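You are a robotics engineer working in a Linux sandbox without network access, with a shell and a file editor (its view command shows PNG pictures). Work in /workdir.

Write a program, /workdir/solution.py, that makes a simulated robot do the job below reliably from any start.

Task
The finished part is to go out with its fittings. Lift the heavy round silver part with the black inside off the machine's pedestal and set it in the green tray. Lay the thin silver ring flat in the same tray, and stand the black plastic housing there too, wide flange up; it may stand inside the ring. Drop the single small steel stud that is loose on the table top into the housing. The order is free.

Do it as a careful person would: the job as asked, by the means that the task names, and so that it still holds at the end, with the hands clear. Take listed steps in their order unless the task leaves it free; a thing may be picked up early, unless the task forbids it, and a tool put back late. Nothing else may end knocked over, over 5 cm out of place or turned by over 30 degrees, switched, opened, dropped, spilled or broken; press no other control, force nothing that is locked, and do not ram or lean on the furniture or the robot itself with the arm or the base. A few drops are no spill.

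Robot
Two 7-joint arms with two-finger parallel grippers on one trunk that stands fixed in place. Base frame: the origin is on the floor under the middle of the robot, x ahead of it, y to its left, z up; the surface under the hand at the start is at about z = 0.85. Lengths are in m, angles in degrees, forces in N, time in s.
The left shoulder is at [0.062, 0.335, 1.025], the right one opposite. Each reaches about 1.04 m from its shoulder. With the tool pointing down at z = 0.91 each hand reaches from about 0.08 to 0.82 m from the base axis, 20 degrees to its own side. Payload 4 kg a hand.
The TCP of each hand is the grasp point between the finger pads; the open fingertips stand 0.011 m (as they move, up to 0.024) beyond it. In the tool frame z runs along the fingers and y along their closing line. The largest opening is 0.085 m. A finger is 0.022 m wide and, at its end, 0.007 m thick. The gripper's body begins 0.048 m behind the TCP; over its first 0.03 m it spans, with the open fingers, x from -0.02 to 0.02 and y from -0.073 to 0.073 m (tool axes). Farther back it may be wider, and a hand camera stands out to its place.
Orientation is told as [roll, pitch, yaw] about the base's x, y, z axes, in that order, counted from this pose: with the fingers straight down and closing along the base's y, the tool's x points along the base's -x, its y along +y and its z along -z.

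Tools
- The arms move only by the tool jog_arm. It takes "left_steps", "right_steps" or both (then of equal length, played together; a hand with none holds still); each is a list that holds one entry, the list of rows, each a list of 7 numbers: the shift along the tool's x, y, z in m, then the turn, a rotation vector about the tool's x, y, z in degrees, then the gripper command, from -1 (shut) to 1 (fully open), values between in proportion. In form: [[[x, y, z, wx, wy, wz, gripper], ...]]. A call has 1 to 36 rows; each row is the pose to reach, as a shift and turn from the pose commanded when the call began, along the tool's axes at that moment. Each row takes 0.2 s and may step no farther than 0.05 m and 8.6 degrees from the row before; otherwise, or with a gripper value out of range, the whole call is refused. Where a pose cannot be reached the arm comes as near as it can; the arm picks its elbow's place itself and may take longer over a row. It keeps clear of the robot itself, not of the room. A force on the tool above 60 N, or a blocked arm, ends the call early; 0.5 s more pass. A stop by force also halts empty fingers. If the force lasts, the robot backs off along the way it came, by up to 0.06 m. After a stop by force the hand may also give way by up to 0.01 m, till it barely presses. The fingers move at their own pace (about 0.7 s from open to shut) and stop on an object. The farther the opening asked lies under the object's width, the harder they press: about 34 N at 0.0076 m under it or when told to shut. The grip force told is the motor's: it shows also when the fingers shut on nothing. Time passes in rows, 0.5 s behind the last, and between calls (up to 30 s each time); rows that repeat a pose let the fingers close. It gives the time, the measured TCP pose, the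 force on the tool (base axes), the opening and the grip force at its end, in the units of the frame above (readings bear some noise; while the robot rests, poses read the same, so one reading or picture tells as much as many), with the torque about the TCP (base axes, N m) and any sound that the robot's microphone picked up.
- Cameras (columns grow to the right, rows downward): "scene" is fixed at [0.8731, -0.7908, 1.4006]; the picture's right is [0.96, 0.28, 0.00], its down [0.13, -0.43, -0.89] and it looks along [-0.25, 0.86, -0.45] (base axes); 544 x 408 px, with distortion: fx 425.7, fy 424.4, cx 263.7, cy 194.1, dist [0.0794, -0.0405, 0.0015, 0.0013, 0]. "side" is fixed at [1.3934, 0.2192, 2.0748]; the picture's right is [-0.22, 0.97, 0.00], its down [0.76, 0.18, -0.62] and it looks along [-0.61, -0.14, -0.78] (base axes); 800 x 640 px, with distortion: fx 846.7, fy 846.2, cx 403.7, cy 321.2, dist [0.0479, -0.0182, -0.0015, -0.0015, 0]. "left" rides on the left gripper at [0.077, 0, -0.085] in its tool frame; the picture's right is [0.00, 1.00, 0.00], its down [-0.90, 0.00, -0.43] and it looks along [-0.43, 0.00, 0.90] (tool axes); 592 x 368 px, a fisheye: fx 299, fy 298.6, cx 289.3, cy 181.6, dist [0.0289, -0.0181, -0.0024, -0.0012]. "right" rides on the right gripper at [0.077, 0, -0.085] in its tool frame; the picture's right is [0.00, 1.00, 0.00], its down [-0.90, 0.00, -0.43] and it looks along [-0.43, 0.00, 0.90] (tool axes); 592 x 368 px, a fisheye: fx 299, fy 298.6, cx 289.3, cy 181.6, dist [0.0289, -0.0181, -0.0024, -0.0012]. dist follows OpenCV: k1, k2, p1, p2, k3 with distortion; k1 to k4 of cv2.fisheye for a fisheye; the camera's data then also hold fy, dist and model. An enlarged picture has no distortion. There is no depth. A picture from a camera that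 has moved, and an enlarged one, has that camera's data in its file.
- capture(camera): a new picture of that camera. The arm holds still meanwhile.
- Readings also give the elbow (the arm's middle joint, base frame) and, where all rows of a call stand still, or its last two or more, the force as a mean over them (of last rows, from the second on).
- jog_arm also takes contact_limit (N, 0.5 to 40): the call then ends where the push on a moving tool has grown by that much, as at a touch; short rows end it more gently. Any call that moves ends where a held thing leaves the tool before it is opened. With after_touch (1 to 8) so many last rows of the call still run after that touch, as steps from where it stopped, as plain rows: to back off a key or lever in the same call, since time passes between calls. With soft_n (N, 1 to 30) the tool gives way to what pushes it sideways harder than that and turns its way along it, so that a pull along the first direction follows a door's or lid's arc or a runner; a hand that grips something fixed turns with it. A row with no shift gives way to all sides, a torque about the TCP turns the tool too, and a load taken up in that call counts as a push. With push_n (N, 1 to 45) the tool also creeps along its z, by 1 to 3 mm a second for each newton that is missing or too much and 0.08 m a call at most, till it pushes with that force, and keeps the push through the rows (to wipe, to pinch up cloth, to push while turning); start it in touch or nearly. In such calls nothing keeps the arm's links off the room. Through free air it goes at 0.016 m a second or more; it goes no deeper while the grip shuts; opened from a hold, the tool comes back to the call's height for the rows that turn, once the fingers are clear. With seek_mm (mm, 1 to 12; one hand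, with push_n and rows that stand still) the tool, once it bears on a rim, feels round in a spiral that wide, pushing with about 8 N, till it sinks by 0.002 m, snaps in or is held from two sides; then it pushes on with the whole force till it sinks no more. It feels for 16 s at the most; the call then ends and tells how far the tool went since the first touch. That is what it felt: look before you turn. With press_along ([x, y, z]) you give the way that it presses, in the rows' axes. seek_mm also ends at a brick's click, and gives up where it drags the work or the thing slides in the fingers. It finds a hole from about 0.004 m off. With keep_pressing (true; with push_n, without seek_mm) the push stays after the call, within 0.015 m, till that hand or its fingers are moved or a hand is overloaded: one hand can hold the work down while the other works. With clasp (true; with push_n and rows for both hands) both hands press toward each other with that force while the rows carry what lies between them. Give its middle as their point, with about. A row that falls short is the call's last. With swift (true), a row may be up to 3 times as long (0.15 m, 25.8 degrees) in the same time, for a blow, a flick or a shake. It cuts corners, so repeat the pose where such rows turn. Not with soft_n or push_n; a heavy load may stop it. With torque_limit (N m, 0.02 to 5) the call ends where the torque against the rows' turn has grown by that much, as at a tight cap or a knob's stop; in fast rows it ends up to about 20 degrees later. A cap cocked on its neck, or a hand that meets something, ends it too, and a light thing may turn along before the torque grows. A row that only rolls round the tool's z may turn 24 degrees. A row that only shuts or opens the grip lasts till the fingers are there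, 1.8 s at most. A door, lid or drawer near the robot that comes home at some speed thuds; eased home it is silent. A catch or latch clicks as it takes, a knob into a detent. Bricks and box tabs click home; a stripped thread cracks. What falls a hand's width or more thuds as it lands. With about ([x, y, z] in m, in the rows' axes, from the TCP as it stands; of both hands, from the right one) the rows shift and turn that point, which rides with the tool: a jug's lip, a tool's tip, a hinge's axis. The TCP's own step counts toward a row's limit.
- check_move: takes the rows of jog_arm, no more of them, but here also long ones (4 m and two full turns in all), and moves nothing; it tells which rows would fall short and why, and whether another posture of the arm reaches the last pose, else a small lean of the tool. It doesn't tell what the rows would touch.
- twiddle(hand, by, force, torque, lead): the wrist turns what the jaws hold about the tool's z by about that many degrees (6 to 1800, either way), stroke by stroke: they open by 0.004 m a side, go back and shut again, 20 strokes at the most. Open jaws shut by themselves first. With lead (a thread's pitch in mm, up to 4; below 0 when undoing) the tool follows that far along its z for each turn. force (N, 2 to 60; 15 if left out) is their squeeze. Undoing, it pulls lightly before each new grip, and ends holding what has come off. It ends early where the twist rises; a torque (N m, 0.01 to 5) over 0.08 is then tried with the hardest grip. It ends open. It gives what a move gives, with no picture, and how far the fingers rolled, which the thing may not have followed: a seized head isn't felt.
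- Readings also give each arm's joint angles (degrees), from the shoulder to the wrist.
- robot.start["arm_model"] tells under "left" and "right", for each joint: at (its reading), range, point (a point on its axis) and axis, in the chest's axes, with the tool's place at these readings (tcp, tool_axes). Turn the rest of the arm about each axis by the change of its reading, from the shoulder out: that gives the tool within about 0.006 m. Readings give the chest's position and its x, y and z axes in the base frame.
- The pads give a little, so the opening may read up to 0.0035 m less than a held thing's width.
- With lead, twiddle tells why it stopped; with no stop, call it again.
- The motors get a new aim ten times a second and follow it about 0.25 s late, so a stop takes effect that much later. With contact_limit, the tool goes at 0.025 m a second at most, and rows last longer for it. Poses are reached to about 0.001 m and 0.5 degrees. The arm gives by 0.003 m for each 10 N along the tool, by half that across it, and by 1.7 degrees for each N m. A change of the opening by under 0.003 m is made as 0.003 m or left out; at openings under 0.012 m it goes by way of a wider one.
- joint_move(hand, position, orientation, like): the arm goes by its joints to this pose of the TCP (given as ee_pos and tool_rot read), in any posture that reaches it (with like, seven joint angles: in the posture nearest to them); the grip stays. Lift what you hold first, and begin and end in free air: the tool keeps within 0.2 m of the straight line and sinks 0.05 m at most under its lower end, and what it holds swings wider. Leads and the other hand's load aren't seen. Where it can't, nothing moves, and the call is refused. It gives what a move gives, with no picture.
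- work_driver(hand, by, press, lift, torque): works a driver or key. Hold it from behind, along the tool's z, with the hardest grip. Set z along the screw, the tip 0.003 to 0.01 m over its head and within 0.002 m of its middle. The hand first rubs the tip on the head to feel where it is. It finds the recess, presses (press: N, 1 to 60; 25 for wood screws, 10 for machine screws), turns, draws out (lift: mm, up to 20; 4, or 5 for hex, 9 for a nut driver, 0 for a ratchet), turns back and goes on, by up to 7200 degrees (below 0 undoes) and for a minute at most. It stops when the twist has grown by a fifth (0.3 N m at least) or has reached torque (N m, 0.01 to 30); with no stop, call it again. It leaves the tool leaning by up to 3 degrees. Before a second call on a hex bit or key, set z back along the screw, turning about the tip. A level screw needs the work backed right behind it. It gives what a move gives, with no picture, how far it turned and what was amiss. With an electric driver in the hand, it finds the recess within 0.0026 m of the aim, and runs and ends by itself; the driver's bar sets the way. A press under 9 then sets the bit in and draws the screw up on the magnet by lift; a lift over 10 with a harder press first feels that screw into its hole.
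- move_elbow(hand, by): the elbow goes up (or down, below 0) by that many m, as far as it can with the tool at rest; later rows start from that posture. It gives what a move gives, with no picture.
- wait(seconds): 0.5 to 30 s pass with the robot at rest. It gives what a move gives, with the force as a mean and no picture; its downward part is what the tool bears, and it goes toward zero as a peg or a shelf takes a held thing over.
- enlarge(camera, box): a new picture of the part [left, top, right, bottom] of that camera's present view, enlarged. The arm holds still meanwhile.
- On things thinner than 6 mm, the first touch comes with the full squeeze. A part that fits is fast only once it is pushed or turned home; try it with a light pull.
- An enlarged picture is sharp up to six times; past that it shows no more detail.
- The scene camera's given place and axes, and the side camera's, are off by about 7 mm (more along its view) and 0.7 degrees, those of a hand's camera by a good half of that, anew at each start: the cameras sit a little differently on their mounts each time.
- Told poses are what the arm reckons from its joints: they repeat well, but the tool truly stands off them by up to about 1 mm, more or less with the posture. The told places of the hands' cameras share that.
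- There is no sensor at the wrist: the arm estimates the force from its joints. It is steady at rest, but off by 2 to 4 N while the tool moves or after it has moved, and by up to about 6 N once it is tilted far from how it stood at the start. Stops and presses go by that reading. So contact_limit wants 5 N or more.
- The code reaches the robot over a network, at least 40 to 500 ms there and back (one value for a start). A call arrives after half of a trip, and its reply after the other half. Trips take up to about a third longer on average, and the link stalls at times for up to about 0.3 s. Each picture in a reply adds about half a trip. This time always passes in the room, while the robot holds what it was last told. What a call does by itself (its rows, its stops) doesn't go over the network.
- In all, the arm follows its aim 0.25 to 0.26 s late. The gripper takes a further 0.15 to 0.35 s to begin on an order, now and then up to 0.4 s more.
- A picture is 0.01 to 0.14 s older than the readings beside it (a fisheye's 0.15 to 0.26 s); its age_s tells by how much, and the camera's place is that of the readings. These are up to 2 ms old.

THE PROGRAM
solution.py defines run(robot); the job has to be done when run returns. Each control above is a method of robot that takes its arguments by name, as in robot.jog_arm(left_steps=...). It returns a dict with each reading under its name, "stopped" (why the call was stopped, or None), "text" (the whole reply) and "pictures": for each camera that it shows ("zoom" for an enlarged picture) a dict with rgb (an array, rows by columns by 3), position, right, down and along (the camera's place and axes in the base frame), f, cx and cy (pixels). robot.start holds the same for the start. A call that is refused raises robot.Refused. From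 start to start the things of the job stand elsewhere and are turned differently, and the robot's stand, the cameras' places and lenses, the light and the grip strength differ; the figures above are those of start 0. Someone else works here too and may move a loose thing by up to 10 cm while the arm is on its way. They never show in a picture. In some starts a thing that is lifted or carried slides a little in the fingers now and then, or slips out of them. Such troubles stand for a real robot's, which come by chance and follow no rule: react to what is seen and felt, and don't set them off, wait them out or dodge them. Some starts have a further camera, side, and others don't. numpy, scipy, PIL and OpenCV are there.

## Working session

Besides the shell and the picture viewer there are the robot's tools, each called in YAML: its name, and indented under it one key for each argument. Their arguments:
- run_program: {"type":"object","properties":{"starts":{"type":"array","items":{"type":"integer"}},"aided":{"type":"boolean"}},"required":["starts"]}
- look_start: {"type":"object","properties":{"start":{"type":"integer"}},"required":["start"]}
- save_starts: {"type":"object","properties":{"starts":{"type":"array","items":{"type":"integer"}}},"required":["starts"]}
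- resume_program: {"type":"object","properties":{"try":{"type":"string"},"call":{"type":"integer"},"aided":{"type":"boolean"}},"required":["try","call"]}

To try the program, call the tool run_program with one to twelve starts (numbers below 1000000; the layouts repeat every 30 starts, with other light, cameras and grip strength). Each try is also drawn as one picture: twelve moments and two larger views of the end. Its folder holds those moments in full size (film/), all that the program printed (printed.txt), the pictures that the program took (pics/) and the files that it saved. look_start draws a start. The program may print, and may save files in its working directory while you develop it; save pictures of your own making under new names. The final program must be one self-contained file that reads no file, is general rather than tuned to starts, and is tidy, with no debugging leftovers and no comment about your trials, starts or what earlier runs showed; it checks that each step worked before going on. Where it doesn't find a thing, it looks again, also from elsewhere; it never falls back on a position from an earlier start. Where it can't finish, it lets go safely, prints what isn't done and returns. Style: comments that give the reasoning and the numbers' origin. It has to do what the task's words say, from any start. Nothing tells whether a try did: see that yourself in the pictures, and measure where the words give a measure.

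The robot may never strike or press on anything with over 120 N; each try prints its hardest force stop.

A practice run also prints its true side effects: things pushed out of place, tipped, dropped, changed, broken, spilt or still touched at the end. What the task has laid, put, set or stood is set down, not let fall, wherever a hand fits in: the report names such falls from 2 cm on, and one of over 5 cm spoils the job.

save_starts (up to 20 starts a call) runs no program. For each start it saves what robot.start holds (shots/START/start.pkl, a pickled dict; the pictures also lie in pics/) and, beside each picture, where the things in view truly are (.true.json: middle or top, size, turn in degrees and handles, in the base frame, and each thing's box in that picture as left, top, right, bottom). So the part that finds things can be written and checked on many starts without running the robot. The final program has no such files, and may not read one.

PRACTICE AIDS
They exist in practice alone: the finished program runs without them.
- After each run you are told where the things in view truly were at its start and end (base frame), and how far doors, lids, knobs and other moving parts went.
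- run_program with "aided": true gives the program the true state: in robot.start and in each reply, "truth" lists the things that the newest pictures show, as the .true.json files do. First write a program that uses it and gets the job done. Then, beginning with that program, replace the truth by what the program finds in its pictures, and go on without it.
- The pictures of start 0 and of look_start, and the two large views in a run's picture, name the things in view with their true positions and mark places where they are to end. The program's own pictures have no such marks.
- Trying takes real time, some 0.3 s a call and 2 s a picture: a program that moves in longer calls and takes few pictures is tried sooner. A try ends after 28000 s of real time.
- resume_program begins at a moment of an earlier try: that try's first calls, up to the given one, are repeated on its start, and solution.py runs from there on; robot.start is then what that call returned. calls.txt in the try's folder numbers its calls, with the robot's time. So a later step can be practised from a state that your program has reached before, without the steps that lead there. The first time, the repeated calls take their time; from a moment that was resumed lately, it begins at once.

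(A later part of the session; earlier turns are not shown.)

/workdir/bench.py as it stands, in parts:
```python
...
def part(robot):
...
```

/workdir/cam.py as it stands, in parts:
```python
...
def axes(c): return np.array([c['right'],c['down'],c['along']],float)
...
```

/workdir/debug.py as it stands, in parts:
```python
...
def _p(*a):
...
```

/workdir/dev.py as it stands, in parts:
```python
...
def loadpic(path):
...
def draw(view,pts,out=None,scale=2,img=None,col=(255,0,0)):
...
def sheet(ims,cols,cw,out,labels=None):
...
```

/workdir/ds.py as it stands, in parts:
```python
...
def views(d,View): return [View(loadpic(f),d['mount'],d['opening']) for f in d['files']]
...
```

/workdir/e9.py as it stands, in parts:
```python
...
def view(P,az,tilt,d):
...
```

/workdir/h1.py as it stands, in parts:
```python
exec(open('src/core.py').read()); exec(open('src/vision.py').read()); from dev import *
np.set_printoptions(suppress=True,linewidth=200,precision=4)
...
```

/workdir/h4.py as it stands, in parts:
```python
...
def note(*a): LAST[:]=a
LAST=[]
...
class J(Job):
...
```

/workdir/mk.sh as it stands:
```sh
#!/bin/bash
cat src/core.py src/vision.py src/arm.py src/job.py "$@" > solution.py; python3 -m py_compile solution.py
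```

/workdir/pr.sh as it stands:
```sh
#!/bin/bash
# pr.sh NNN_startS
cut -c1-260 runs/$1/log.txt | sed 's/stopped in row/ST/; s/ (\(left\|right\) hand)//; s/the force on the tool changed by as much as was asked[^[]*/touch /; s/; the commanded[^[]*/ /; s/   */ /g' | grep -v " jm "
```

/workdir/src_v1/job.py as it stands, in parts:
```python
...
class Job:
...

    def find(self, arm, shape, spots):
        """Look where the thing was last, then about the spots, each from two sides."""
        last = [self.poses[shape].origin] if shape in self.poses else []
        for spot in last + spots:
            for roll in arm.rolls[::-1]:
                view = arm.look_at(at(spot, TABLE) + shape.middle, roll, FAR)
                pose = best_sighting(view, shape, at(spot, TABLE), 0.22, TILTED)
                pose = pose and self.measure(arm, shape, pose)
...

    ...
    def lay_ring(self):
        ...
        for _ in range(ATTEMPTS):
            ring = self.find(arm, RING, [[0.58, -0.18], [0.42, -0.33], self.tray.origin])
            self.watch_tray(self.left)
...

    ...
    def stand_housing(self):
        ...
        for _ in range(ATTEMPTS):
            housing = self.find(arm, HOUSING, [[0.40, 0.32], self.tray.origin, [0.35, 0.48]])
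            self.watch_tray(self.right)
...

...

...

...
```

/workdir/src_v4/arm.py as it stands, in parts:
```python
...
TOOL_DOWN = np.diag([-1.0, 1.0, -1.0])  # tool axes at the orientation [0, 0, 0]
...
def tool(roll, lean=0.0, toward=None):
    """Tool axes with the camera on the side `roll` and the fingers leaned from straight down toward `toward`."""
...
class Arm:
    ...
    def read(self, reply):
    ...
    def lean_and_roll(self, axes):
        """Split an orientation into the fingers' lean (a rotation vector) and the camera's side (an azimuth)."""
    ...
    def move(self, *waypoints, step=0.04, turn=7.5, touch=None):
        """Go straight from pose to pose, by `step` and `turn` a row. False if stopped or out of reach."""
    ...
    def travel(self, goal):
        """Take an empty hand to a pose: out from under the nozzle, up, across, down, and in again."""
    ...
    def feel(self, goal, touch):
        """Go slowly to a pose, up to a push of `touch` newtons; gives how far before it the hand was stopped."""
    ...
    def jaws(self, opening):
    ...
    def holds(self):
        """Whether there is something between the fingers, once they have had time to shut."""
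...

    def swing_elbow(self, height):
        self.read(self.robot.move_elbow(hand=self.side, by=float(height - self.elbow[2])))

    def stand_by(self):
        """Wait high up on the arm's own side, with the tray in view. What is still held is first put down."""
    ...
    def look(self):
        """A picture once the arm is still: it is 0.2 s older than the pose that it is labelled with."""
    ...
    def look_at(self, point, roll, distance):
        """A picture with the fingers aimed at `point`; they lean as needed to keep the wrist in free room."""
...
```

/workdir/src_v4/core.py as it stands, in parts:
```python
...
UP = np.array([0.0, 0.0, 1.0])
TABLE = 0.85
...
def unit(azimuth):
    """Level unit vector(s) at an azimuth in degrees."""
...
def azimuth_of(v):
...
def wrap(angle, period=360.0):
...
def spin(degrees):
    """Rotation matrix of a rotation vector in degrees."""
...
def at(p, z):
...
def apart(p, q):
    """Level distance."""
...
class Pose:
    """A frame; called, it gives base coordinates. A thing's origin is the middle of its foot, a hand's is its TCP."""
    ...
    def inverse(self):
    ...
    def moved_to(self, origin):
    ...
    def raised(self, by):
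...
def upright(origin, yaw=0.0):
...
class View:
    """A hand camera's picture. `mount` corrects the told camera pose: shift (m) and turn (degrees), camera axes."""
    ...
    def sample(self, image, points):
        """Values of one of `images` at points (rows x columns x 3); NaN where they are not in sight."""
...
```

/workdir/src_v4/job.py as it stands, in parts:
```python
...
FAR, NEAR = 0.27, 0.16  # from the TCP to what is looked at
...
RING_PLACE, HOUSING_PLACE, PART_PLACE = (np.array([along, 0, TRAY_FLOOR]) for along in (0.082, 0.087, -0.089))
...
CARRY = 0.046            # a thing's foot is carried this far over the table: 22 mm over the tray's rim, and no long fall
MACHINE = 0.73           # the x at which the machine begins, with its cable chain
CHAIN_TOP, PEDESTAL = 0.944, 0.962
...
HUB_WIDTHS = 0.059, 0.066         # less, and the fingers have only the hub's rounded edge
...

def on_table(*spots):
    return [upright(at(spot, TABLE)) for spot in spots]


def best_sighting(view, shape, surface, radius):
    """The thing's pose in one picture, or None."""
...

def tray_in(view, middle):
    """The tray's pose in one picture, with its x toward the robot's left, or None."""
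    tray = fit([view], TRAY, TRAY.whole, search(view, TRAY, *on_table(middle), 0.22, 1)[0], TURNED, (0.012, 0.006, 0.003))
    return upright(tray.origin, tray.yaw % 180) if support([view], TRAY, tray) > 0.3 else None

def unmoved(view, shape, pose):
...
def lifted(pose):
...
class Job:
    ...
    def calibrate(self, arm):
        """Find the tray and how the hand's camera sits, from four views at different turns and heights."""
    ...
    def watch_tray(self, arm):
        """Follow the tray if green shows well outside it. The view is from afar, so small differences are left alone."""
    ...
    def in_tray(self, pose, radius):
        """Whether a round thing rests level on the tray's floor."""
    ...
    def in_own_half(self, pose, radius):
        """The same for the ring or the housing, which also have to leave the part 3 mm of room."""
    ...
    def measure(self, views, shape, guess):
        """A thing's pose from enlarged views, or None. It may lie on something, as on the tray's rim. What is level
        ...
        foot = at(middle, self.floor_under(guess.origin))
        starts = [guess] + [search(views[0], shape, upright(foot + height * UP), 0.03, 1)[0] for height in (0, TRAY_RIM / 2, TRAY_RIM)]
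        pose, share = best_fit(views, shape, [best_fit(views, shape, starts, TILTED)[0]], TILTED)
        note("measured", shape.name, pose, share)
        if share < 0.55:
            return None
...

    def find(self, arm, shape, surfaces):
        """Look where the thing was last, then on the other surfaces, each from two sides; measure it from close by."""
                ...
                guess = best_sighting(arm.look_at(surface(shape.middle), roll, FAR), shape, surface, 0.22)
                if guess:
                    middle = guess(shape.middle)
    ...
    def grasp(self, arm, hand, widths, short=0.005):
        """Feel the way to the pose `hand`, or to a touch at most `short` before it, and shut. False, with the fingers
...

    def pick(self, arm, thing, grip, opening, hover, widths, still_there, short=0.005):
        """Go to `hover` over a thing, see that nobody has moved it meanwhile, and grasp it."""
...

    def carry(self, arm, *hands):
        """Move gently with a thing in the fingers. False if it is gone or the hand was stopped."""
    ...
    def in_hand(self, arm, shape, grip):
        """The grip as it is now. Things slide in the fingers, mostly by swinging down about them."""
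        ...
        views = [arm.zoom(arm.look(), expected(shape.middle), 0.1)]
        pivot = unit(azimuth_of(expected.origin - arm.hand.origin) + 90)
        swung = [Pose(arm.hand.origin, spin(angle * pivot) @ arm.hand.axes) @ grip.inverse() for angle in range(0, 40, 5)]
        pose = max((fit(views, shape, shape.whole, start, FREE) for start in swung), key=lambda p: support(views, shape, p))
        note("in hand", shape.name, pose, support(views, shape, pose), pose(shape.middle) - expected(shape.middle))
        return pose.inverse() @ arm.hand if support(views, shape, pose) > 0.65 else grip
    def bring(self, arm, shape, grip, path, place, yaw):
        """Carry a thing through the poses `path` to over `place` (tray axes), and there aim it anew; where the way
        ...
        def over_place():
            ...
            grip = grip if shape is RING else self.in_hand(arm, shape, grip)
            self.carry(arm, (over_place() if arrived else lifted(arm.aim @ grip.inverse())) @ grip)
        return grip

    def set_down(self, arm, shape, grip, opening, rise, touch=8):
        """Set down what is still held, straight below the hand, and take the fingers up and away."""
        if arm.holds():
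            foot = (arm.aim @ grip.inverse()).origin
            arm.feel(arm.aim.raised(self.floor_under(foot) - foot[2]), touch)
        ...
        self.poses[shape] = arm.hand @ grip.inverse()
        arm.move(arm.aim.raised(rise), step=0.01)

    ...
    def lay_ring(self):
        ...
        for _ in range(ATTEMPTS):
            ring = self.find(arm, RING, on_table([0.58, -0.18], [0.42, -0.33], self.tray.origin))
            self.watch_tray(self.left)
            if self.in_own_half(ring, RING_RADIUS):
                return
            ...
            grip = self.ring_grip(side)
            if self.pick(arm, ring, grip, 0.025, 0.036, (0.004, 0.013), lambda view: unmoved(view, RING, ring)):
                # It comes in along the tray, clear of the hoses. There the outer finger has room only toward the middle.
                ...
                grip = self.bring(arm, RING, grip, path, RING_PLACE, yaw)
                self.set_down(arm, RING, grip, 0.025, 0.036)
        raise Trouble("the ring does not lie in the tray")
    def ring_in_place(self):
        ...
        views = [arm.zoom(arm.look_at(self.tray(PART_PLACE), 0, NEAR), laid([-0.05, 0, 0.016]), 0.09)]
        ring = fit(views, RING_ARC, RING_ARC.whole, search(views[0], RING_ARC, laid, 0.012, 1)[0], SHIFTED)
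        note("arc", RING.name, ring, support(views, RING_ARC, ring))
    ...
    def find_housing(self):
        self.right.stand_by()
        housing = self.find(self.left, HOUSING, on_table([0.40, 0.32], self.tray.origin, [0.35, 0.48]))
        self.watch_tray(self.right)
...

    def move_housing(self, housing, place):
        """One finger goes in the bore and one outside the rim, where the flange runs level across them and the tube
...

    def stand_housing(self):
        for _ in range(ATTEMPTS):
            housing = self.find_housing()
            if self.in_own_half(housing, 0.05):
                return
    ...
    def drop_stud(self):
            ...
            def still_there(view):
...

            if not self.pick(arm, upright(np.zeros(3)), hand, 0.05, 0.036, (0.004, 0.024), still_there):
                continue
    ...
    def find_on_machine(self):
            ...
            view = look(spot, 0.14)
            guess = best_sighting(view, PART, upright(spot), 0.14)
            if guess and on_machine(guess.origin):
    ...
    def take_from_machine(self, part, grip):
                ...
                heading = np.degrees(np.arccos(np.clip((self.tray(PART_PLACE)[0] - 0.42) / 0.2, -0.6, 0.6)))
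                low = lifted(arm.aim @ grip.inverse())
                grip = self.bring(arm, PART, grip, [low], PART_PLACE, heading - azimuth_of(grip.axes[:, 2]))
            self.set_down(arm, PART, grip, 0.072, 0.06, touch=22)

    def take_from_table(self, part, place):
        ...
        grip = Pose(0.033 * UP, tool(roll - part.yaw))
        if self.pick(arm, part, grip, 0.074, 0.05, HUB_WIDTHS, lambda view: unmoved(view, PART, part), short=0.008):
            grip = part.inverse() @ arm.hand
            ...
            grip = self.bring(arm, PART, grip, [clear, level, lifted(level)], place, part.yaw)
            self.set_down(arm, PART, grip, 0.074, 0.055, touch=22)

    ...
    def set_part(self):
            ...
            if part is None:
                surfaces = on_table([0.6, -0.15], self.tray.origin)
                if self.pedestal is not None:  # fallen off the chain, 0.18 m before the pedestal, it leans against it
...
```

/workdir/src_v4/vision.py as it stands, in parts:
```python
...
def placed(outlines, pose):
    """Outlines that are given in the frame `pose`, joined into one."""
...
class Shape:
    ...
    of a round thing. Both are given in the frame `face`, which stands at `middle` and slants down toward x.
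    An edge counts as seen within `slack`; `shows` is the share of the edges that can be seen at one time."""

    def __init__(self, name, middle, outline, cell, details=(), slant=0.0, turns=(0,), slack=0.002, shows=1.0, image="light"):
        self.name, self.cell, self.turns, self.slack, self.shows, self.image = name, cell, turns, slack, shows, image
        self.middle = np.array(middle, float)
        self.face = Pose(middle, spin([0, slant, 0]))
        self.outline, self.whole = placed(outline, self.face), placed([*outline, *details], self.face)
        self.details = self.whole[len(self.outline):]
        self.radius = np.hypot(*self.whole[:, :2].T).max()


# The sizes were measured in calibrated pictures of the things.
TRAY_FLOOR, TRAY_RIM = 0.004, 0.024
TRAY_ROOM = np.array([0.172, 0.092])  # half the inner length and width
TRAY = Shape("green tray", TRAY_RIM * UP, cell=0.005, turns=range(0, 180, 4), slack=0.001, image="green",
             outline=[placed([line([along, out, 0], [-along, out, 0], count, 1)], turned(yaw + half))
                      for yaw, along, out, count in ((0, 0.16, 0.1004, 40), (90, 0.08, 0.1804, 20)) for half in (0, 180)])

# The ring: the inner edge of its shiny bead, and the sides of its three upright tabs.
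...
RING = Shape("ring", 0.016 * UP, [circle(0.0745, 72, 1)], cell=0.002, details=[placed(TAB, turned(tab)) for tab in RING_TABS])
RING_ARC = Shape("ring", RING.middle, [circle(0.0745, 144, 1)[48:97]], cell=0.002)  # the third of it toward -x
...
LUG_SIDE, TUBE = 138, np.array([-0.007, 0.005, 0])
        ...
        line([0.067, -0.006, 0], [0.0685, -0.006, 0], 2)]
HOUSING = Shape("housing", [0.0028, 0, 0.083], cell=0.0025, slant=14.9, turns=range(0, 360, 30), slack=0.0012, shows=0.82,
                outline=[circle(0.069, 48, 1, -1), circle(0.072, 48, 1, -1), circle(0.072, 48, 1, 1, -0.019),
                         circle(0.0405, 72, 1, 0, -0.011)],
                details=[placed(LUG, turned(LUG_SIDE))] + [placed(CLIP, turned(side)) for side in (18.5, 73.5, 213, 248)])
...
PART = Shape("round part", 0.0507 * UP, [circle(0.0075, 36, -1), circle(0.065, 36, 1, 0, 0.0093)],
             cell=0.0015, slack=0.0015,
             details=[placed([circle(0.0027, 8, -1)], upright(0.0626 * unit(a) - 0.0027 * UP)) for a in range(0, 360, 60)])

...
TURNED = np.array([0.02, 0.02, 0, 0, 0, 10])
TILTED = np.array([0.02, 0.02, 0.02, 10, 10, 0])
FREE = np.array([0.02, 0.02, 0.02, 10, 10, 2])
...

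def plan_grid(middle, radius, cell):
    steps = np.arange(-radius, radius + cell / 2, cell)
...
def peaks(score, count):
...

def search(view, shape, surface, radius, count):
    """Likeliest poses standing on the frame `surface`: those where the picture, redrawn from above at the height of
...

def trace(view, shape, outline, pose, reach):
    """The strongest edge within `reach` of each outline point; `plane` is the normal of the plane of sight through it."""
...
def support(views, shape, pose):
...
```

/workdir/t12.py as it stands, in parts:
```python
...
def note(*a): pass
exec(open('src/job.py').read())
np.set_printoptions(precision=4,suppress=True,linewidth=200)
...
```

```bash
cd /workdir && python3 - <<'E'
import re
v=open('src/vision.py').read()
a=v.index('def search(view'); b=v.index('def trace(')
v=v[:a]+'''def search(view, shape, guesses, radius, count=1):
    """The likeliest poses among `guesses`, each shifted level by up to `radius`: those where the picture, redrawn from
    above at the height of each outline point, slopes the way that the outline says."""
    base = guesses[0].origin
    points, lighter, tangents, _ = np.split(np.array([placed([shape.outline], guess) for guess in guesses]), 4, -1)
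    across = np.cross(tangents, points - view.position)
    across = np.float32(across * np.sign((across * lighter).sum(-1, keepdims=True)))[..., :2]
    across /= np.linalg.norm(across, axis=-1, keepdims=True) + 1e-9
    cells = np.round((points - base) / [shape.cell, shape.cell, 0.004]).astype(int)
    margin = np.abs(cells[..., :2]).max() + 2
    grid = plan_grid(base, radius + margin * shape.cell, shape.cell)
    size = len(grid) - 2 * margin
    slopes = {}
    for layer in np.unique(cells[..., 2]):
        slope = np.gradient(cv2.GaussianBlur(view.sample(shape.image, grid + 0.004 * layer * UP), (5, 5), 1))
        slopes[layer] = np.nan_to_num(slope / (np.hypot(*slope) + 0.04))  # a glare counts no more than a plain edge
    scores = np.zeros((len(guesses), size, size), np.float32)
    for score, rows, ways in zip(scores, cells + [margin, margin, 0], across):
        for (i, j, layer), (x, y) in zip(rows.tolist(), ways):
            score += x * slopes[layer][0, i:i + size, j:j + size] + y * slopes[layer][1, i:i + size, j:j + size]
    tops = [(guesses[scores[:, i, j].argmax()], grid[i + margin, j + margin]) for i, j in peaks(scores.max(0), count)]
    return [guess.moved_to(guess.origin + spot - base) for guess, spot in tops]


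'''+v[b:]
v=v.replace('''    An edge counts as seen within `slack`; `shows` is the share of the edges that can be seen at one time."""

    def __init__(self, name, middle, outline, cell, details=(), slant=0.0, turns=(0,), slack=0.002, shows=1.0, image="light"):
        self.name, self.cell, self.turns, self.slack, self.shows, self.image = name, cell, turns, slack, shows, image
''','''    An edge counts as seen within `slack`; `shows` is the share of the edges that can be seen at one time.
    `tips` are the slants of the face, with the heights of its middle, that it may have once it has fallen over."""

    def __init__(self, name, middle, outline, cell, details=(), slant=0.0, turns=(0,), tips=(), slack=0.002, shows=1.0,
                 image="light"):
        self.name, self.cell, self.turns, self.tips = name, cell, turns, tips
        self.slack, self.shows, self.image = slack, shows, image
''')
v=v.replace('''        self.radius = np.hypot(*self.whole[:, :2].T).max()
''','''        self.radius = np.hypot(*self.whole[:, :2].T).max()

    def standing(self, foot):
        return [upright(foot, yaw) for yaw in self.turns]

    def tipped(self, foot, slant, height):
        """Poses with about that slant of the face, toward any side."""
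        return [upright(foot + height * UP, side) @ Pose(np.zeros(3), spin([0, slant + more, 0])) @ self.face.inverse()
                for side in range(0, 360, 10) for more in (-5, 0, 5)]
''')
v=v.replace('''slack=0.0012, shows=0.82,
''','''slack=0.0012, shows=0.82,
                tips=[(40, 0.07), (55, 0.072), (70, 0.075)],
''')
v=v.replace('''cell=0.0015, slack=0.0015,
''','''cell=0.0015, slack=0.0015, tips=[(15, 0.066), (30, 0.08), (45, 0.089), (60, 0.09)],
''')
v=v.replace('''def plan_grid(''','''def swung(pose, pivot, angles):
    """The pose turned about a point by each pair of angles about the two level axes."""
    return [Pose(pivot, spin([x, y, 0])) @ pose.moved_to(pose.origin - pivot) for x in angles for y in angles]


def plan_grid(''')
open('src/vision.py','w').write(v)

j=open('src/job.py').read()
a=j.index('def on_table('); b=j.index('def tray_in(')
j=j[:a]+'''def best_sighting(view, shape, foot, radius):
    """The thing's pose in one picture, standing or else fallen over, or None."""
    pose, share = best_fit([view], shape, search(view, shape, shape.standing(foot), radius, 3), TILTED)
    if share < 0.7:
        tipped = [guess for tip in shape.tips for guess in search(view, shape, shape.tipped(foot, *tip), radius, 2)]
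        pose, share = best_fit([view], shape, [pose, *tipped], TILTED)
    note("sighting", shape.name, pose, share)
    return pose if share > 0.5 else None


'''+j[b:]
j=j.replace('''search(view, TRAY, *on_table(middle), 0.22, 1)[0], TURNED''','''*search(view, TRAY, TRAY.standing(at(middle, TABLE)), 0.22), TURNED''')
j=j.replace('''        starts = [guess] + [search(views[0], shape, upright(foot + height * UP), 0.03, 1)[0] for height in (0, TRAY_RIM / 2, TRAY_RIM)]
''','''        near = [shape.standing(foot + height * UP) for height in (0, TRAY_RIM / 2, TRAY_RIM)]
        near += [swung(guess.raised(height), middle, (-8, -4, 0, 4, 8)) for height in (-0.008, 0, 0.008)]
        starts = [guess] + [search(views[0], shape, guesses, 0.03)[0] for guesses in near]
''')
j=j.replace("if share < 0.55:","if share < 0.66:")
a=j.index('    def find(self'); b=j.index('                if guess:')
j=j[:a]+'''    def find(self, arm, shape, spots):
        """Look where the thing was last, then at the other spots, each from two sides; measure it from close by."""
        last = [np.minimum(self.poses[shape].origin, [0.66, 1, 1])] if shape in self.poses else []
        for spot in last + spots:
            for roll in arm.rolls[::-1]:
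                guess = best_sighting(arm.look_at(at(spot, TABLE + shape.middle[2]), roll, FAR), shape, at(spot, TABLE), 0.22)
'''+j[b:]
a=j.index('        pivot = unit(azimuth_of(expected'); b=j.index('        note("in hand"')
j=j[:a]+'''        near = [swung(expected.raised(-slid), arm.hand.origin, angles)
                for slid in (0, 0.007, 0.014) for angles in (range(-12, 13, 4), range(-48, 49, 6))]
        starts = [expected] + [search(views[0], shape, guesses, 0.015)[0] for guesses in near]
        pose = max((fit(views, shape, shape.whole, start, FREE) for start in starts), key=lambda p: support(views, shape, p))
'''+j[b:]
j=j.replace("on_table([0.58, -0.18], [0.42, -0.33], self.tray.origin)","[[0.58, -0.18], [0.42, -0.33], self.tray.origin]")
j=j.replace("on_table([0.40, 0.32], self.tray.origin, [0.35, 0.48])","[[0.40, 0.32], self.tray.origin, [0.35, 0.48]]")
j=j.replace("search(views[0], RING_ARC, laid, 0.012, 1)[0]","*search(views[0], RING_ARC, [laid], 0.012)")
j=j.replace("best_sighting(view, PART, upright(spot), 0.14)","best_sighting(view, PART, spot, 0.14)")
a=j.index('                surfaces = on_table([0.6'); b=j.index('            self.watch_tray(self.left)\n            if self.in_tray(part')
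j=j[:a]+'''                part = self.find(arm, PART, [[0.64, -0.17], self.tray.origin])
'''+j[b:]
open('src/job.py','w').write(j)
E
cat > g6.py <<'E'
from h4 import *
import time
class A: pass
def inhand(P,f,mount,hand,grip,w):
    arm=A(); arm.hand=hand; v=View(loadpic(P+f+'.png'),mount,w); arm.look=lambda:v; arm.zoom=lambda *a:v
    t=time.time(); g=J(0.85).in_hand(arm,HOUSING,grip); p=LAST[2]; print(f,round(p.tilt,1),round(p.yaw,1),p(HOUSING.middle),LAST[3],time.time()-t)
P='runs/036_start23/pics/'
mount=np.array([0.0005,0.0041,-0.0122,0.4437,-0.3321,0.099])
hand=Pose([0.355,0.1094,0.977],Rotation.from_euler('xyz',[0.1,0,65.2],degrees=True).as_matrix()@TOOL_DOWN)
for f in ('153_left','154_zoom'): inhand(P,f,mount,hand,Pose([0,0.056,0.081],tool(180)),0.023)
for f in sorted(glob.glob(P+'*_left.png'))[-22:]:
    v=View(loadpic(f),mount,0.085); t=time.time()
    foot=at(v.position+v.axes[2]*(0.9-v.position[2])/v.axes[2,2],.85)
    if apart(foot,[0.39,0.1])>0.3: continue
    g=best_sighting(v,HOUSING,np.array([0.41,0.13,.85]),0.22); p=LAST[2]
    print(f[-12:],round(v.position[2],2),round((p@HOUSING.face).tilt,1),round(p.tilt,1),round(p.yaw,1),p(HOUSING.middle),round(LAST[3],2),round(time.time()-t,1))
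    if g and LAST[3]>0.7: G=g
for fs in (('171_zoom','175_zoom'),('243_zoom','248_zoom')):
    t=time.time(); p=J(.854).measure([View(loadpic(P+f+'.png'),mount,0.085) for f in fs],HOUSING,G); p=LAST[2]
    print(fs,round((p@HOUSING.face).tilt,1),round(p.tilt,1),round(p.yaw,1),p(HOUSING.middle),round(LAST[3],2),round(time.time()-t,1))
E
python3 g6.py
```

```text
153_left 41.8 53.9 [0.4016 0.0917 0.9417] 0.9496201519392243 2.2006585597991943
154_zoom 42.6 55.8 [0.4018 0.0918 0.9411] 0.819672131147541 1.6521275043487549
186_left.png 1.3 59.7 68.6 43.8 [0.4086 0.0552 0.9206] 0.74 8.9
190_left.png 1.3 59.9 68.8 44.2 [0.4094 0.0553 0.9209] 0.81 8.6
239_left.png 1.3 59.0 67.9 53.6 [0.4106 0.0679 0.9175] 0.78 8.5
242_left.png 1.19 60.0 68.9 52.6 [0.4112 0.0674 0.9224] 0.86 8.3
247_left.png 1.19 59.6 68.6 52.8 [0.411  0.0677 0.922 ] 0.82 8.3
258_left.png 1.3 59.4 68.1 52.6 [0.4111 0.0674 0.9199] 0.94 8.2
262_left.png 1.3 59.5 68.1 52.2 [0.4116 0.0677 0.9206] 0.88 8.4
265_left.png 1.3 58.9 73.8 151.7 [0.4105 0.061  0.9113] 0.69 8.2
271_left.png 1.3 58.1 67.1 54.6 [0.4103 0.0688 0.9191] 0.75 8.2
275_left.png 1.17 59.7 68.5 52.8 [0.4114 0.0677 0.9215] 0.89 8.2
279_left.png 1.17 59.6 68.5 52.8 [0.4109 0.0677 0.9222] 0.85 8.4
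283_left.png 1.3 59.6 68.3 53.2 [0.4117 0.0668 0.9234] 0.84 8.4
316_left.png 1.26 63.9 49.7 3.8 [0.5873 0.1577 0.9311] 0.46 8.3
336_left.png 1.26 21.1 29.3 153.1 [0.6108 0.2131 0.9275] 0.43 8.7
356_left.png 1.26 63.6 49.4 3.1 [0.589  0.1569 0.9292] 0.48 8.3
379_left.png 1.26 9.5 18.1 49.5 [ 0.4105 -0.0455  0.9448] 0.48 8.7
('171_zoom', '175_zoom') 59.9 68.7 43.9 [0.409  0.0549 0.9239] 0.86 6.4
('243_zoom', '248_zoom') 59.7 68.6 53.0 [0.4109 0.0674 0.9236] 0.9 5.5
```

```bash
cd /workdir && ls runs/036_start21/pics | grep -v json | tail -14 | tr '\n' ' '; tail -32 runs/036_start21/calls.txt | tr '\n' ';'; cat > g7.py <<'E'
from h4 import *
import time
P='runs/036_start21/pics/'
mount=np.array([0.0012,0.0024,0.0022,0.1297,0.0787,-0.4116])
ims=[]
for f in sorted(glob.glob(P+'*_right.png'))[-4:-1]:
    v=View(loadpic(f),mount,0.085); t=time.time()
    g=best_sighting(v,PART,np.array([0.66,-0.17,.85]),0.22); p=LAST[2]
    print(f[-13:],round(v.position[2],2),round(p.tilt,1),round(p.yaw,1),p(PART.middle),p.origin,round(LAST[3],2),round(time.time()-t,1))
    if g and LAST[3]>0.6: G=g
    ims.append(draw(v,p(PART.whole[:,:3])))
V=[View(loadpic(f),mount,0.085) for f in sorted(glob.glob(P+'*_zoom.png'))[-2:]]
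t=time.time(); p=J(.85).measure(V,PART,G); p=LAST[2]
print(round(p.tilt,1),round(p.yaw,1),p(PART.middle),p.origin,round(LAST[3],2),round(time.time()-t,1))
sheet(ims[:1]+[draw(v,p(PART.whole[:,:3])) for v in V],3,520,'m.png')
E
python3 g7.py
```

```text
314_right.png 315_zoom.png 318_left.png 332_right.png 333_zoom.png 336_right.png 337_zoom.png 340_left.png 358_right.png 362_right.png 363_zoom.png 366_right.png 367_zoom.png 369_left.png 302 453.1 s jog_arm;303 456.2 s jog_arm;304 457.8 s jog_arm;305 459.0 s jog_arm;306 460.0 s jog_arm;307 461.0 s jog_arm;308 462.0 s jog_arm;309 463.9 s jog_arm;310 464.9 s jog_arm;311 468.8 s jog_arm;312 470.7 s jog_arm;313 472.5 s jog_arm;314 474.7 s jog_arm;315 480.2 s joint_move;316 481.3 s wait;317 481.4 s capture;318 485.2 s jog_arm;319 486.3 s wait;320 486.4 s capture;321 486.5 s enlarge;322 489.6 s jog_arm;323 490.7 s wait;324 490.8 s capture;325 491.0 s enlarge;326 492.9 s wait;327 493.0 s capture;328 495.2 s jog_arm;329 497.9 s jog_arm;330 503.1 s jog_arm;331 509.0 s jog_arm;332 518.8 s joint_move;333 519.6 s joint_move;336_right.png 1.2 18.2 107.5 [ 0.8125 -0.2094  0.8896] [ 0.7974 -0.2049  0.8414] 0.48 6.6
358_right.png 1.26 44.7 -36.1 [ 0.6726 -0.1747  0.9409] [ 0.7077 -0.1688  0.9049] 0.7 6.3
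362_right.png 1.16 42.6 -34.5 [ 0.6737 -0.1746  0.9394] [ 0.7075 -0.1689  0.9021] 0.85 6.2
44.0 95.8 [ 0.6718 -0.1737  0.942 ] [ 0.7066 -0.168   0.9055] 0.87 1.1
```

View /workdir/m.png

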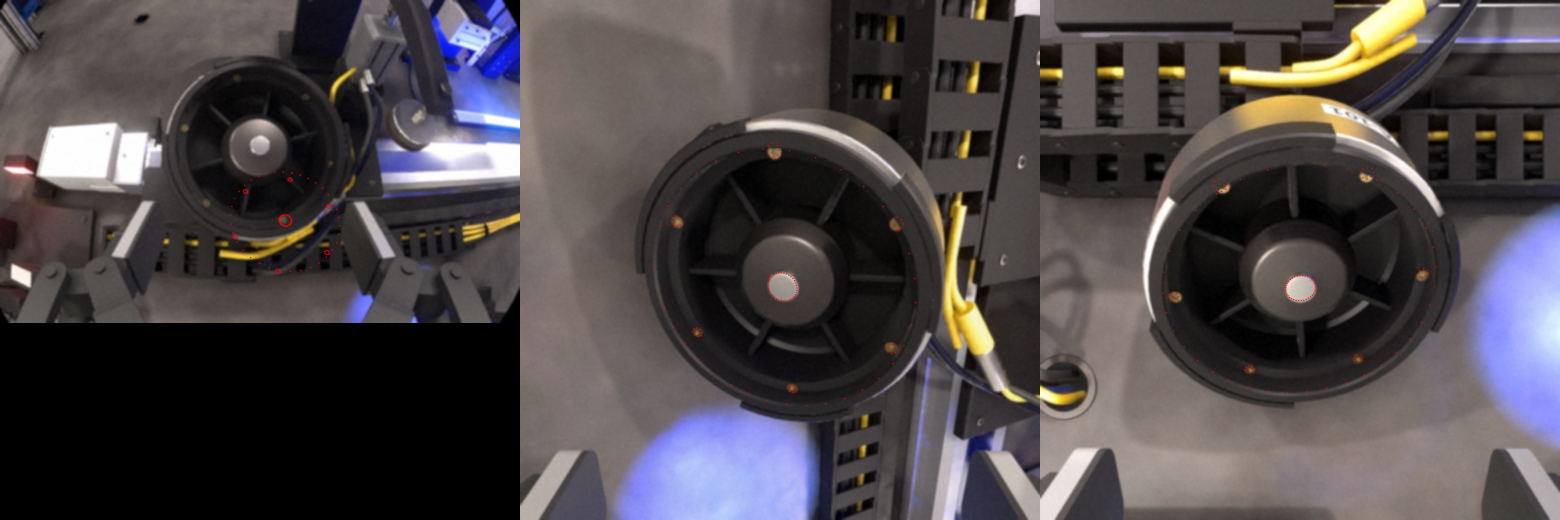

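```bash
cd /workdir && python3 - <<'E'
j=open('src/job.py').read()
def rep(a,b,n=1):
    global j
    assert j.count(a)>=1,(a,j.count(a)); j=j.replace(a,b)
a=j.index('    def pick(self'); b=j.index('    def carry(self')
j=j[:a]+'''    def pick(self, arm, hand, away, opening, widths, still_there, short=0.005):
        """Go to `away` from the pose `hand`, see that nobody has moved the thing meanwhile, and grasp it."""
        arm.opening = opening
        return arm.travel(hand.moved_to(hand.origin + away)) and still_there(arm.look()) and self.grasp(arm, hand, widths, short)

'''+j[b:]
rep('''            self.carry(arm, (over_place() if arrived else lifted(arm.aim @ grip.inverse())) @ grip)
''','''            if shape is not HOUSING or arm.held(grip).tilt < ASKEW:
                self.carry(arm, (over_place() if arrived else lifted(arm.held(grip))) @ grip)
''')
rep('''    def set_down(self, arm, shape, grip, opening, rise, touch=8):
        """Set down what is still held, straight below the hand, and take the fingers up and away."""''','''    def set_down(self, arm, shape, grip, opening, away, touch=8):
        """Set down what is still held, straight below the hand, and draw the fingers off by `away`."""''')
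rep("foot = (arm.aim @ grip.inverse()).origin","foot = arm.held(grip).origin")
rep("low = lifted(arm.aim @ grip.inverse())","low = lifted(arm.held(grip))")
rep("arm.move(arm.aim.raised(rise), step=0.01)","arm.move(arm.aim.moved_to(arm.aim.origin + away), step=0.01)")
rep("self.pick(arm, ring, grip, 0.025, 0.036,","self.pick(arm, ring @ grip, 0.036 * UP, 0.025,")
rep("self.set_down(arm, RING, grip, 0.025, 0.036)","self.set_down(arm, RING, grip, 0.025, 0.036 * UP)")
rep("self.pick(arm, upright(np.zeros(3)), hand, 0.05, 0.036,","self.pick(arm, hand, 0.036 * UP, 0.05,")
rep("self.set_down(arm, PART, grip, 0.072, 0.06, touch=22)","self.set_down(arm, PART, grip, 0.072, 0.06 * UP, touch=22)")
rep("self.set_down(arm, PART, grip, 0.074, 0.055, touch=22)","self.set_down(arm, PART, grip, 0.074, 0.055 * UP, touch=22)")
rep("self.pick(arm, part, grip, 0.074, 0.05, HUB_WIDTHS,","self.pick(arm, part @ grip, 0.05 * part.axes[:, 2], 0.074, HUB_WIDTHS,")
a=j.index('    def move_housing(self'); b=j.index('    def stand_housing(self')
j=j[:a]+'''    def housing_grip(self, housing):
        """One finger goes in the bore and one outside the rim, where the flange runs level across them and the tube
        is hidden under it: so the bore's edge is pressed midway against the rim's wall, and the housing hangs level.
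        Fallen over, it is taken at the top of its flange, beside the lug, by a hand that leans 22 degrees."""
        if housing.tilt < 25:
            return Pose([0, 0.056, 0.081], tool(180 + housing.yaw % 180 - housing.yaw))
        face = housing @ HOUSING.face
        off_lug = wrap(azimuth_of(face.axes[2]) - LUG_SIDE)
        side = LUG_SIDE + np.copysign(max(abs(off_lug), 24), off_lug)
        axes = min((tool(side + turn, max(face.tilt - 22, 10), toward=side + 180) for turn in (-90, 90)),
                   key=lambda axes: abs(self.left.lean_and_roll(face.axes @ axes)[1] - 310))
        return HOUSING.face @ Pose(0.056 * unit(side) - 0.015 * UP - 0.008 * axes[:, 2], axes)

    def move_housing(self, housing, place):
        arm, grip = self.left, self.housing_grip(housing)
        hand = housing @ grip
        if not self.pick(arm, hand, -0.058 * hand.axes[:, 2], 0.06, (0.02, 0.036), lambda view: unmoved(view, HOUSING, housing)):
            return
        if housing.tilt < 25:
            turns = np.arange(180, 360, 5) - arm.lean_and_roll(hand.axes)[1]
            turn = min(turns[self.lug_offset(housing.yaw + turns) < 115], key=abs)
            grip = self.bring(arm, HOUSING, grip, [lifted(housing)], place, housing.yaw + turn)
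        # If it hangs askew, only a leaning hand can stand it up. That is done high enough for it to swing clear, and
        # with the camera on the far side, where the wrist's joints have the most room.
        for _ in range(2):
            if arm.held(grip).tilt > ASKEW and arm.holds():
                high, yaw = at(arm.aim.origin, 1.02), -arm.lean_and_roll(grip.axes)[1]
                if self.carry(arm, arm.aim.moved_to(high), Pose(high, tool(arm.rolls[1]))):
                    level = lifted(upright(self.tray(place), yaw)).raised(0.035)
                    grip = self.bring(arm, HOUSING, grip, [level], place, yaw)
        self.set_down(arm, HOUSING, grip, 0.054, -0.058 * arm.aim.axes[:, 2])

    def lug_offset(self, yaw):
        """How far the housing's lug is turned from the tray's left end. Toward the middle it is in the part's way."""
        return np.abs(wrap(yaw + LUG_SIDE - self.tray.yaw))

'''+j[b:]
rep("if self.in_own_half(housing, 0.05):","if self.in_own_half(housing, 0.05) and self.lug_offset(housing.yaw) < 140:")
rep("MACHINE = 0.73 ","ASKEW = 15               # the tilt up to which the housing falls back on its foot with room to spare\nMACHINE = 0.73 ")
open('src/job.py','w').write(j)
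s=open('src/arm.py').read()
s=s.replace('''    def swing_elbow(self''','''    def held(self, grip):
        """The pose of a thing in the fingers; `grip` is the hand's pose in the thing's frame."""
        return self.aim @ grip.inverse()

    def swing_elbow(self''')
open('src/arm.py','w').write(s)
E
cat > x10.py <<'E'

def _run(robot):
    job=Job(robot); arm=job.left
    job.calibrate(job.left); job.calibrate(job.right)
    rng=np.random.default_rng(int(robot.start['left_ee_pos'][0]*1e4))
    job.lay_ring()
    for k in range(4):
        h=job.find_housing()
        grip=job.housing_grip(h); hand=h@grip
        if k==0:   # a swung grip that the program takes for the plain one
            g2=HOUSING.face@Pose([0,0.056,-0.015]-0.008*tool(0,36,toward=-90)[:,2],tool(0 if grip.axes[0,0]>0 else 180,36,toward=-90))
            if job.pick(arm,h@g2,-0.058*(h@g2).axes[:,2],0.06,(0.02,0.036),lambda v:True):
                job.carry(arm,arm.aim.raised(0.08),hand.raised(0.08))
                _p('=== swung'); old=job.pick; job.pick=lambda *a:True
                job.move_housing(h,HOUSING_PLACE); job.pick=old
        elif job.pick(arm,hand,0.058*UP,0.06,(0.02,0.036),lambda v:True):
            job.carry(arm,arm.aim.raised(0.07))
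            spot=job.tray(HOUSING_PLACE if k==2 else np.array([0.25,0,0]))
            job.carry(arm,Pose(at(spot,1.0),tool(rng.uniform(250,360))))
            job.carry(arm,Pose(at(spot,0.975),tool(arm.lean_and_roll(arm.aim.axes)[1],42,toward=azimuth_of(arm.hand.origin-arm.held(grip).origin)+rng.uniform(-40,40))))
            arm.feel(arm.aim.raised(-0.04),7); arm.jaws(0.06); job.poses[HOUSING]=arm.held(grip); arm.move(arm.aim.moved_to(arm.aim([0,0,-0.07])),step=0.01)
            _p('=== toppled',k)
        try: job.stand_housing()
        except Trouble as t: _p('TROUBLE',t); break
    arm.stand_by()
E
./mk.sh debug.py x10.py
```

```text
(no output)
```

run_program:
  starts: [23,2]
  aided: true

```text
start 23: the program ran to its end; ended at 820 s after 440 calls; force stops 0; side effects: outfeed tray was pushed out of place; picture: runs/041_start23/film.png
truly, at the start (base frame, m): round part middle [0.93, -0.135, 0.992], turned -90.0 degrees; outfeed tray top [0.406, 0.0, 0.854], turned -90.0 degrees; bezel ring middle [0.636, -0.12, 0.865], turned -90.0 degrees; plastic housing middle [0.466, 0.31, 0.9], turned 99.0 degrees; spare stud middle [0.454, -0.231, 0.86], turned -54.0 degrees; outfeed tray middle [0.406, 0.0, 0.862], turned -90.0 degrees
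truly, at the end (base frame, m): round part middle [0.93, -0.135, 0.992], turned -90.0 degrees; outfeed tray top [0.408, 0.116, 0.854], turned -96.0 degrees; bezel ring middle [0.407, 0.208, 0.869], turned -41.0 degrees; plastic housing middle [0.423, 0.201, 0.904], turned -175.0 degrees; spare stud middle [0.454, -0.231, 0.86], turned -54.0 degrees; outfeed tray middle [0.408, 0.116, 0.862], turned -96.0 degrees
truly, parts that move: first chain link turns from -4 (shut) to 46 (open) degrees: 1.5 at the start, 1.5 to 1.5 on the way, 1.5 at the end; second chain link turns from -4 (shut) to 46 (open) degrees: -1.7 at the start, -1.7 to -1.7 on the way, -1.7 at the end; third chain link turns from -4 (shut) to 46 (open) degrees: 44.4 at the start, 44.4 to 44.4 on the way, 44.4 at the end; eighth chain link turns from -4 (shut) to 46 (open) degrees: 0 at the start, 0 to 0 on the way, 0 at the end; ninth chain link turns from -4 (shut) to 46 (open) degrees: 0 at the start, 0 to 0 on the way, 0 at the end; seventh chain link turns from -4 (shut) to 46 (open) degrees: -0 at the start, -0 to -0 on the way, -0 at the end; tenth chain link turns from -4 (shut) to 46 (open) degrees: 0 at the start, 0 to 0 on the way, 0 at the end; fourth chain link turns from -4 (shut) to 46 (open) degrees: 45.6 at the start, 45.6 to 45.6 on the way, 45.6 at the end

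start 2: the program ran to its end; ended at 853 s after 402 calls; force stops 0; side effects: none; picture: runs/041_start2/film.png
truly, at the start (base frame, m): round part middle [0.93, -0.085, 0.992], turned -90.0 degrees; outfeed tray top [0.421, 0.05, 0.854], turned -90.0 degrees; bezel ring middle [0.645, -0.162, 0.865], turned -83.0 degrees; plastic housing middle [0.307, 0.354, 0.9], turned 88.0 degrees; spare stud middle [0.294, -0.398, 0.86], turned -142.0 degrees; outfeed tray middle [0.421, 0.05, 0.862], turned -90.0 degrees
truly, at the end (base frame, m): round part middle [0.93, -0.085, 0.992], turned -90.0 degrees; outfeed tray top [0.421, 0.05, 0.854], turned -90.0 degrees; bezel ring middle [0.42, 0.133, 0.869], turned -29.0 degrees; plastic housing middle [0.416, 0.142, 0.904], turned -57.0 degrees; spare stud middle [0.294, -0.398, 0.86], turned -142.0 degrees
truly, parts that move: first chain link turns from -4 (shut) to 46 (open) degrees: 1.5 at the start, 1.5 to 1.5 on the way, 1.5 at the end; second chain link turns from -4 (shut) to 46 (open) degrees: -1.7 at the start, -1.7 to -1.7 on the way, -1.7 at the end; third chain link turns from -4 (shut) to 46 (open) degrees: 44.4 at the start, 44.4 to 44.4 on the way, 44.4 at the end; ninth chain link turns from -4 (shut) to 46 (open) degrees: 0 at the start, 0 to 0 on the way, 0 at the end; eighth chain link turns from -4 (shut) to 46 (open) degrees: 0 at the start, 0 to 0 on the way, 0 at the end; tenth chain link turns from -4 (shut) to 46 (open) degrees: 0 at the start, 0 to 0 on the way, 0 at the end; seventh chain link turns from -4 (shut) to 46 (open) degrees: -0 at the start, -0 to -0 on the way, -0 at the end; eleventh chain link turns from -4 (shut) to 46 (open) degrees: -0 at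 the start, -0 to -0 on the way, -0 at the end
```

```bash
cd /workdir && cat > pq.sh <<'E'
#!/bin/bash
# pq.sh NNN_startS : notes only, with stops
./pr.sh $1 | grep -v "^ *[0-9.]* #.*\] \[[-0-9, ]*\]$" | sed 's/| true None//; s/ g[0-9.]* F\[[^]]*\]//' | cut -c1-170
E
chmod +x pq.sh; ./pq.sh 041_start23 | sed -n '8,200p'
```

```text
 109.2 measured ring: [ 0.525 -0.1259 0.8671] t9.7 y-175.4 0.8438 | true [0.530,-0.127,0.881] t11 y-82.0
 119.2 unmoved ring: [ 0.5226 -0.1253 0.8671] t9.7 y-175.4 0.73 0.0025 | true [0.530,-0.127,0.881] t11 y-82.0
 126.6 #79 r [ 0.4496 -0.1397 0.9243] [-10.7, 0.2, -79.3] w0.0 ST 1: the held thing left the tool [15, 32, -14, 89, 4, 70, 71]
 136.8 sighting ring: [ 0.5164 -0.1276 0.8725] t13.3 y-81.0 0.9792 | true [0.520,-0.128,0.881] t11 y-80.0
 146.8 measured ring: [ 0.5155 -0.1273 0.8696] t13.8 y-80.8 0.75 | true [0.520,-0.128,0.881] t11 y-80.0
 157.2 unmoved ring: [ 0.5127 -0.1268 0.8696] t13.8 y-80.8 0.73 0.0029 | true [0.520,-0.128,0.881] t11 y-80.0
 176.4 #109 r [0.3803 0.0098 0.8838] [-11.0, 0.1, -20.2] w0.0079 ST 11: touch [35, 40, -25, 84, 20, 70, 96]
 187.3 sighting ring: [0.4066 0.0792 0.858 ] t2.5 y-25.4 0.9583 | true [0.404,0.081,0.869] t0 y-25.0
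 197.0 measured ring: [0.4054 0.0796 0.8539] t0.9 y-25.5 0.9479 | true [0.404,0.081,0.869] t0 y-25.0
 220.7 sighting housing: [0.4678 0.3146 0.8531] t2.0 y141.4 0.8384 | true [0.466,0.310,0.900] t0 y99.0
 231.9 measured housing: [0.4664 0.3167 0.8516] t0.1 y141.4 0.8555 | true [0.466,0.310,0.900] t0 y99.0
 256.6 #150 l [0.4272 0.2694 0.9887] [-36.1, 15.1, 141.2] w0.0025 ST 5: the held thing left the tool [24, 5, -16, 128, 55, 48, -44]
=== swung
 268.0 sighting housing: [0.4416 0.3701 0.8519] t2.5 y170.8 0.7738 | true [0.443,0.367,0.900] t0 y128.0
 280.2 measured housing: [0.4399 0.3722 0.8519] t0.4 y170.8 0.9251 | true [0.443,0.367,0.900] t0 y128.0
 293.9 unmoved housing: [0.4394 0.3731 0.85 ] t0.0 y170.8 0.82 0.0001 | true [0.443,0.367,0.900] t0 y128.0
 311.2 in hand housing: [0.4055 0.0887 0.8956] t0.9 y67.2 0.9438 [ 0.0009 0.0025 -0.0004] | true [0.399,0.086,0.945] t1 y24.0
 329.6 sighting housing: [0.4058 0.0853 0.8523] t0.4 y64.8 0.7615 | true [0.399,0.084,0.904] t0 y22.0
 341.9 measured housing: [0.4058 0.0841 0.8556] t0.7 y65.1 0.8963 | true [0.399,0.084,0.904] t0 y22.0
 356.8 sighting housing: [0.4058 0.0861 0.8518] t0.8 y64.6 0.74 | true [0.399,0.084,0.904] t0 y22.0
 369.2 measured housing: [0.4056 0.0845 0.8553] t0.5 y64.9 0.8902 | true [0.399,0.084,0.904] t0 y22.0
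 404.9 #227 l [0.4063 0.2486 0.9686] [41.8, 3.9, 107.5] w0.0299 ST 4: touch [6, 39, 11, 81, -19, 102, 81]
=== toppled 1
 415.7 sighting housing: [0.3905 0.234 0.8772] t58.4 y104.1 0.7817 | true [0.429,0.244,0.907] t59 y76.0
 438.3 measured housing: [0.3899 0.2335 0.8774] t58.3 y104.6 0.7155 | true [0.429,0.244,0.907] t59 y76.0
 454.8 unmoved housing: [0.3914 0.2336 0.8774] t58.3 y104.6 0.76 0.0015 | true [0.429,0.244,0.907] t59 y76.0
 476.6 in hand housing: [0.4038 0.0841 0.8944] t2.6 y158.7 0.8608 [ 0.0003 -0.002 -0.0017] | true [0.408,0.079,0.943] t4 y113.0
 493.4 sighting housing: [0.4077 0.0858 0.8537] t0.8 y154.7 0.7391 | true [0.408,0.079,0.904] t0 y112.0
 506.2 measured housing: [0.4065 0.0854 0.8553] t0.5 y154.6 0.8009 | true [0.408,0.079,0.904] t0 y112.0
 521.9 unmoved housing: [0.4069 0.0868 0.854 ] t0.0 y154.6 0.77 0.0006 | true [0.408,0.079,0.904] t0 y112.0
 538.3 in hand housing: [0.4012 0.0985 0.8911] t11.1 y65.2 0.9248 [-0.0005 -0.0017 -0.0059] | true [0.397,0.087,0.939] t10 y19.0
 556.2 sighting housing: [0.4069 0.0845 0.8516] t0.7 y62.2 0.702 | true [0.401,0.083,0.904] t0 y20.0
 567.3 measured housing: [0.4078 0.0835 0.8556] t0.5 y62.5 0.9207 | true [0.401,0.083,0.904] t0 y20.0
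 577.6 sighting housing: [0.403 0.0837 0.852 ] t4.2 y62.8 0.7317 | true [0.401,0.083,0.904] t0 y20.0
 588.5 measured housing: [0.4078 0.0831 0.8556] t0.7 y62.6 0.9146 | true [0.401,0.083,0.904] t0 y20.0
 614.6 #335 l [0.4071 0.0848 0.9771] [40.7, 8.6, 80.0] w0.031 ST 3: touch [18, 48, -14, 62, -10, 108, 73]
=== toppled 2
 626.7 sighting housing: [0.3772 0.0878 0.851 ] t2.0 y75.0 0.7683 | true [0.373,0.086,0.904] t0 y32.0
 637.8 measured housing: [0.3801 0.0873 0.8556] t0.5 y75.2 0.9102 | true [0.373,0.086,0.904] t0 y32.0
 649.3 sighting housing: [0.3764 0.0873 0.8512] t2.9 y74.9 0.769 | true [0.373,0.086,0.904] t0 y32.0
 660.5 measured housing: [0.3803 0.087 0.8557] t0.8 y75.2 0.8745 | true [0.373,0.086,0.904] t0 y32.0
 688.8 #376 l [0.4083 0.2433 0.9952] [34.4, -23.8, 115.0] w0.0036 ST 2: touch [8, 40, -5, 72, -2, 108, 45]
=== toppled 3
 700.1 sighting housing: [0.4104 0.2325 0.8847] t56.5 y129.8 0.8586 | true [0.453,0.230,0.913] t57 y100.0
 718.5 measured housing: [0.41 0.2329 0.8877] t56.8 y129.9 0.8605 | true [0.453,0.230,0.913] t57 y100.0
 726.4 watch green tray: [0.4072 0.1132 0.85 ] t0.0 y84.3 682 | true [0.408,0.116,0.862] t0 y-96.0
 732.6 unmoved housing: [0.4109 0.2332 0.8877] t56.8 y129.9 0.89 0.001 | true [0.453,0.230,0.913] t57 y100.0
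 753.8 in hand housing: [0.4167 0.1791 0.8797] t15.8 y-136.7 0.8268 [-0.0051 0.0011 -0.0189] | true [0.420,0.193,0.928] t15 y-177.0
 770.3 in hand housing: [0.4152 0.1986 0.8954] t0.3 y-133.0 0.8681 [-0.0004 -0.0003 0. ] | true [0.423,0.200,0.945] t0 y-175.0
 787.4 sighting housing: [0.419 0.1997 0.8566] t2.1 y-132.2 0.8808 | true [0.423,0.201,0.904] t0 y-175.0
 800.2 measured housing: [0.4173 0.1998 0.8563] t1.3 y-132.2 0.9372 | true [0.423,0.201,0.904] t0 y-175.0
```

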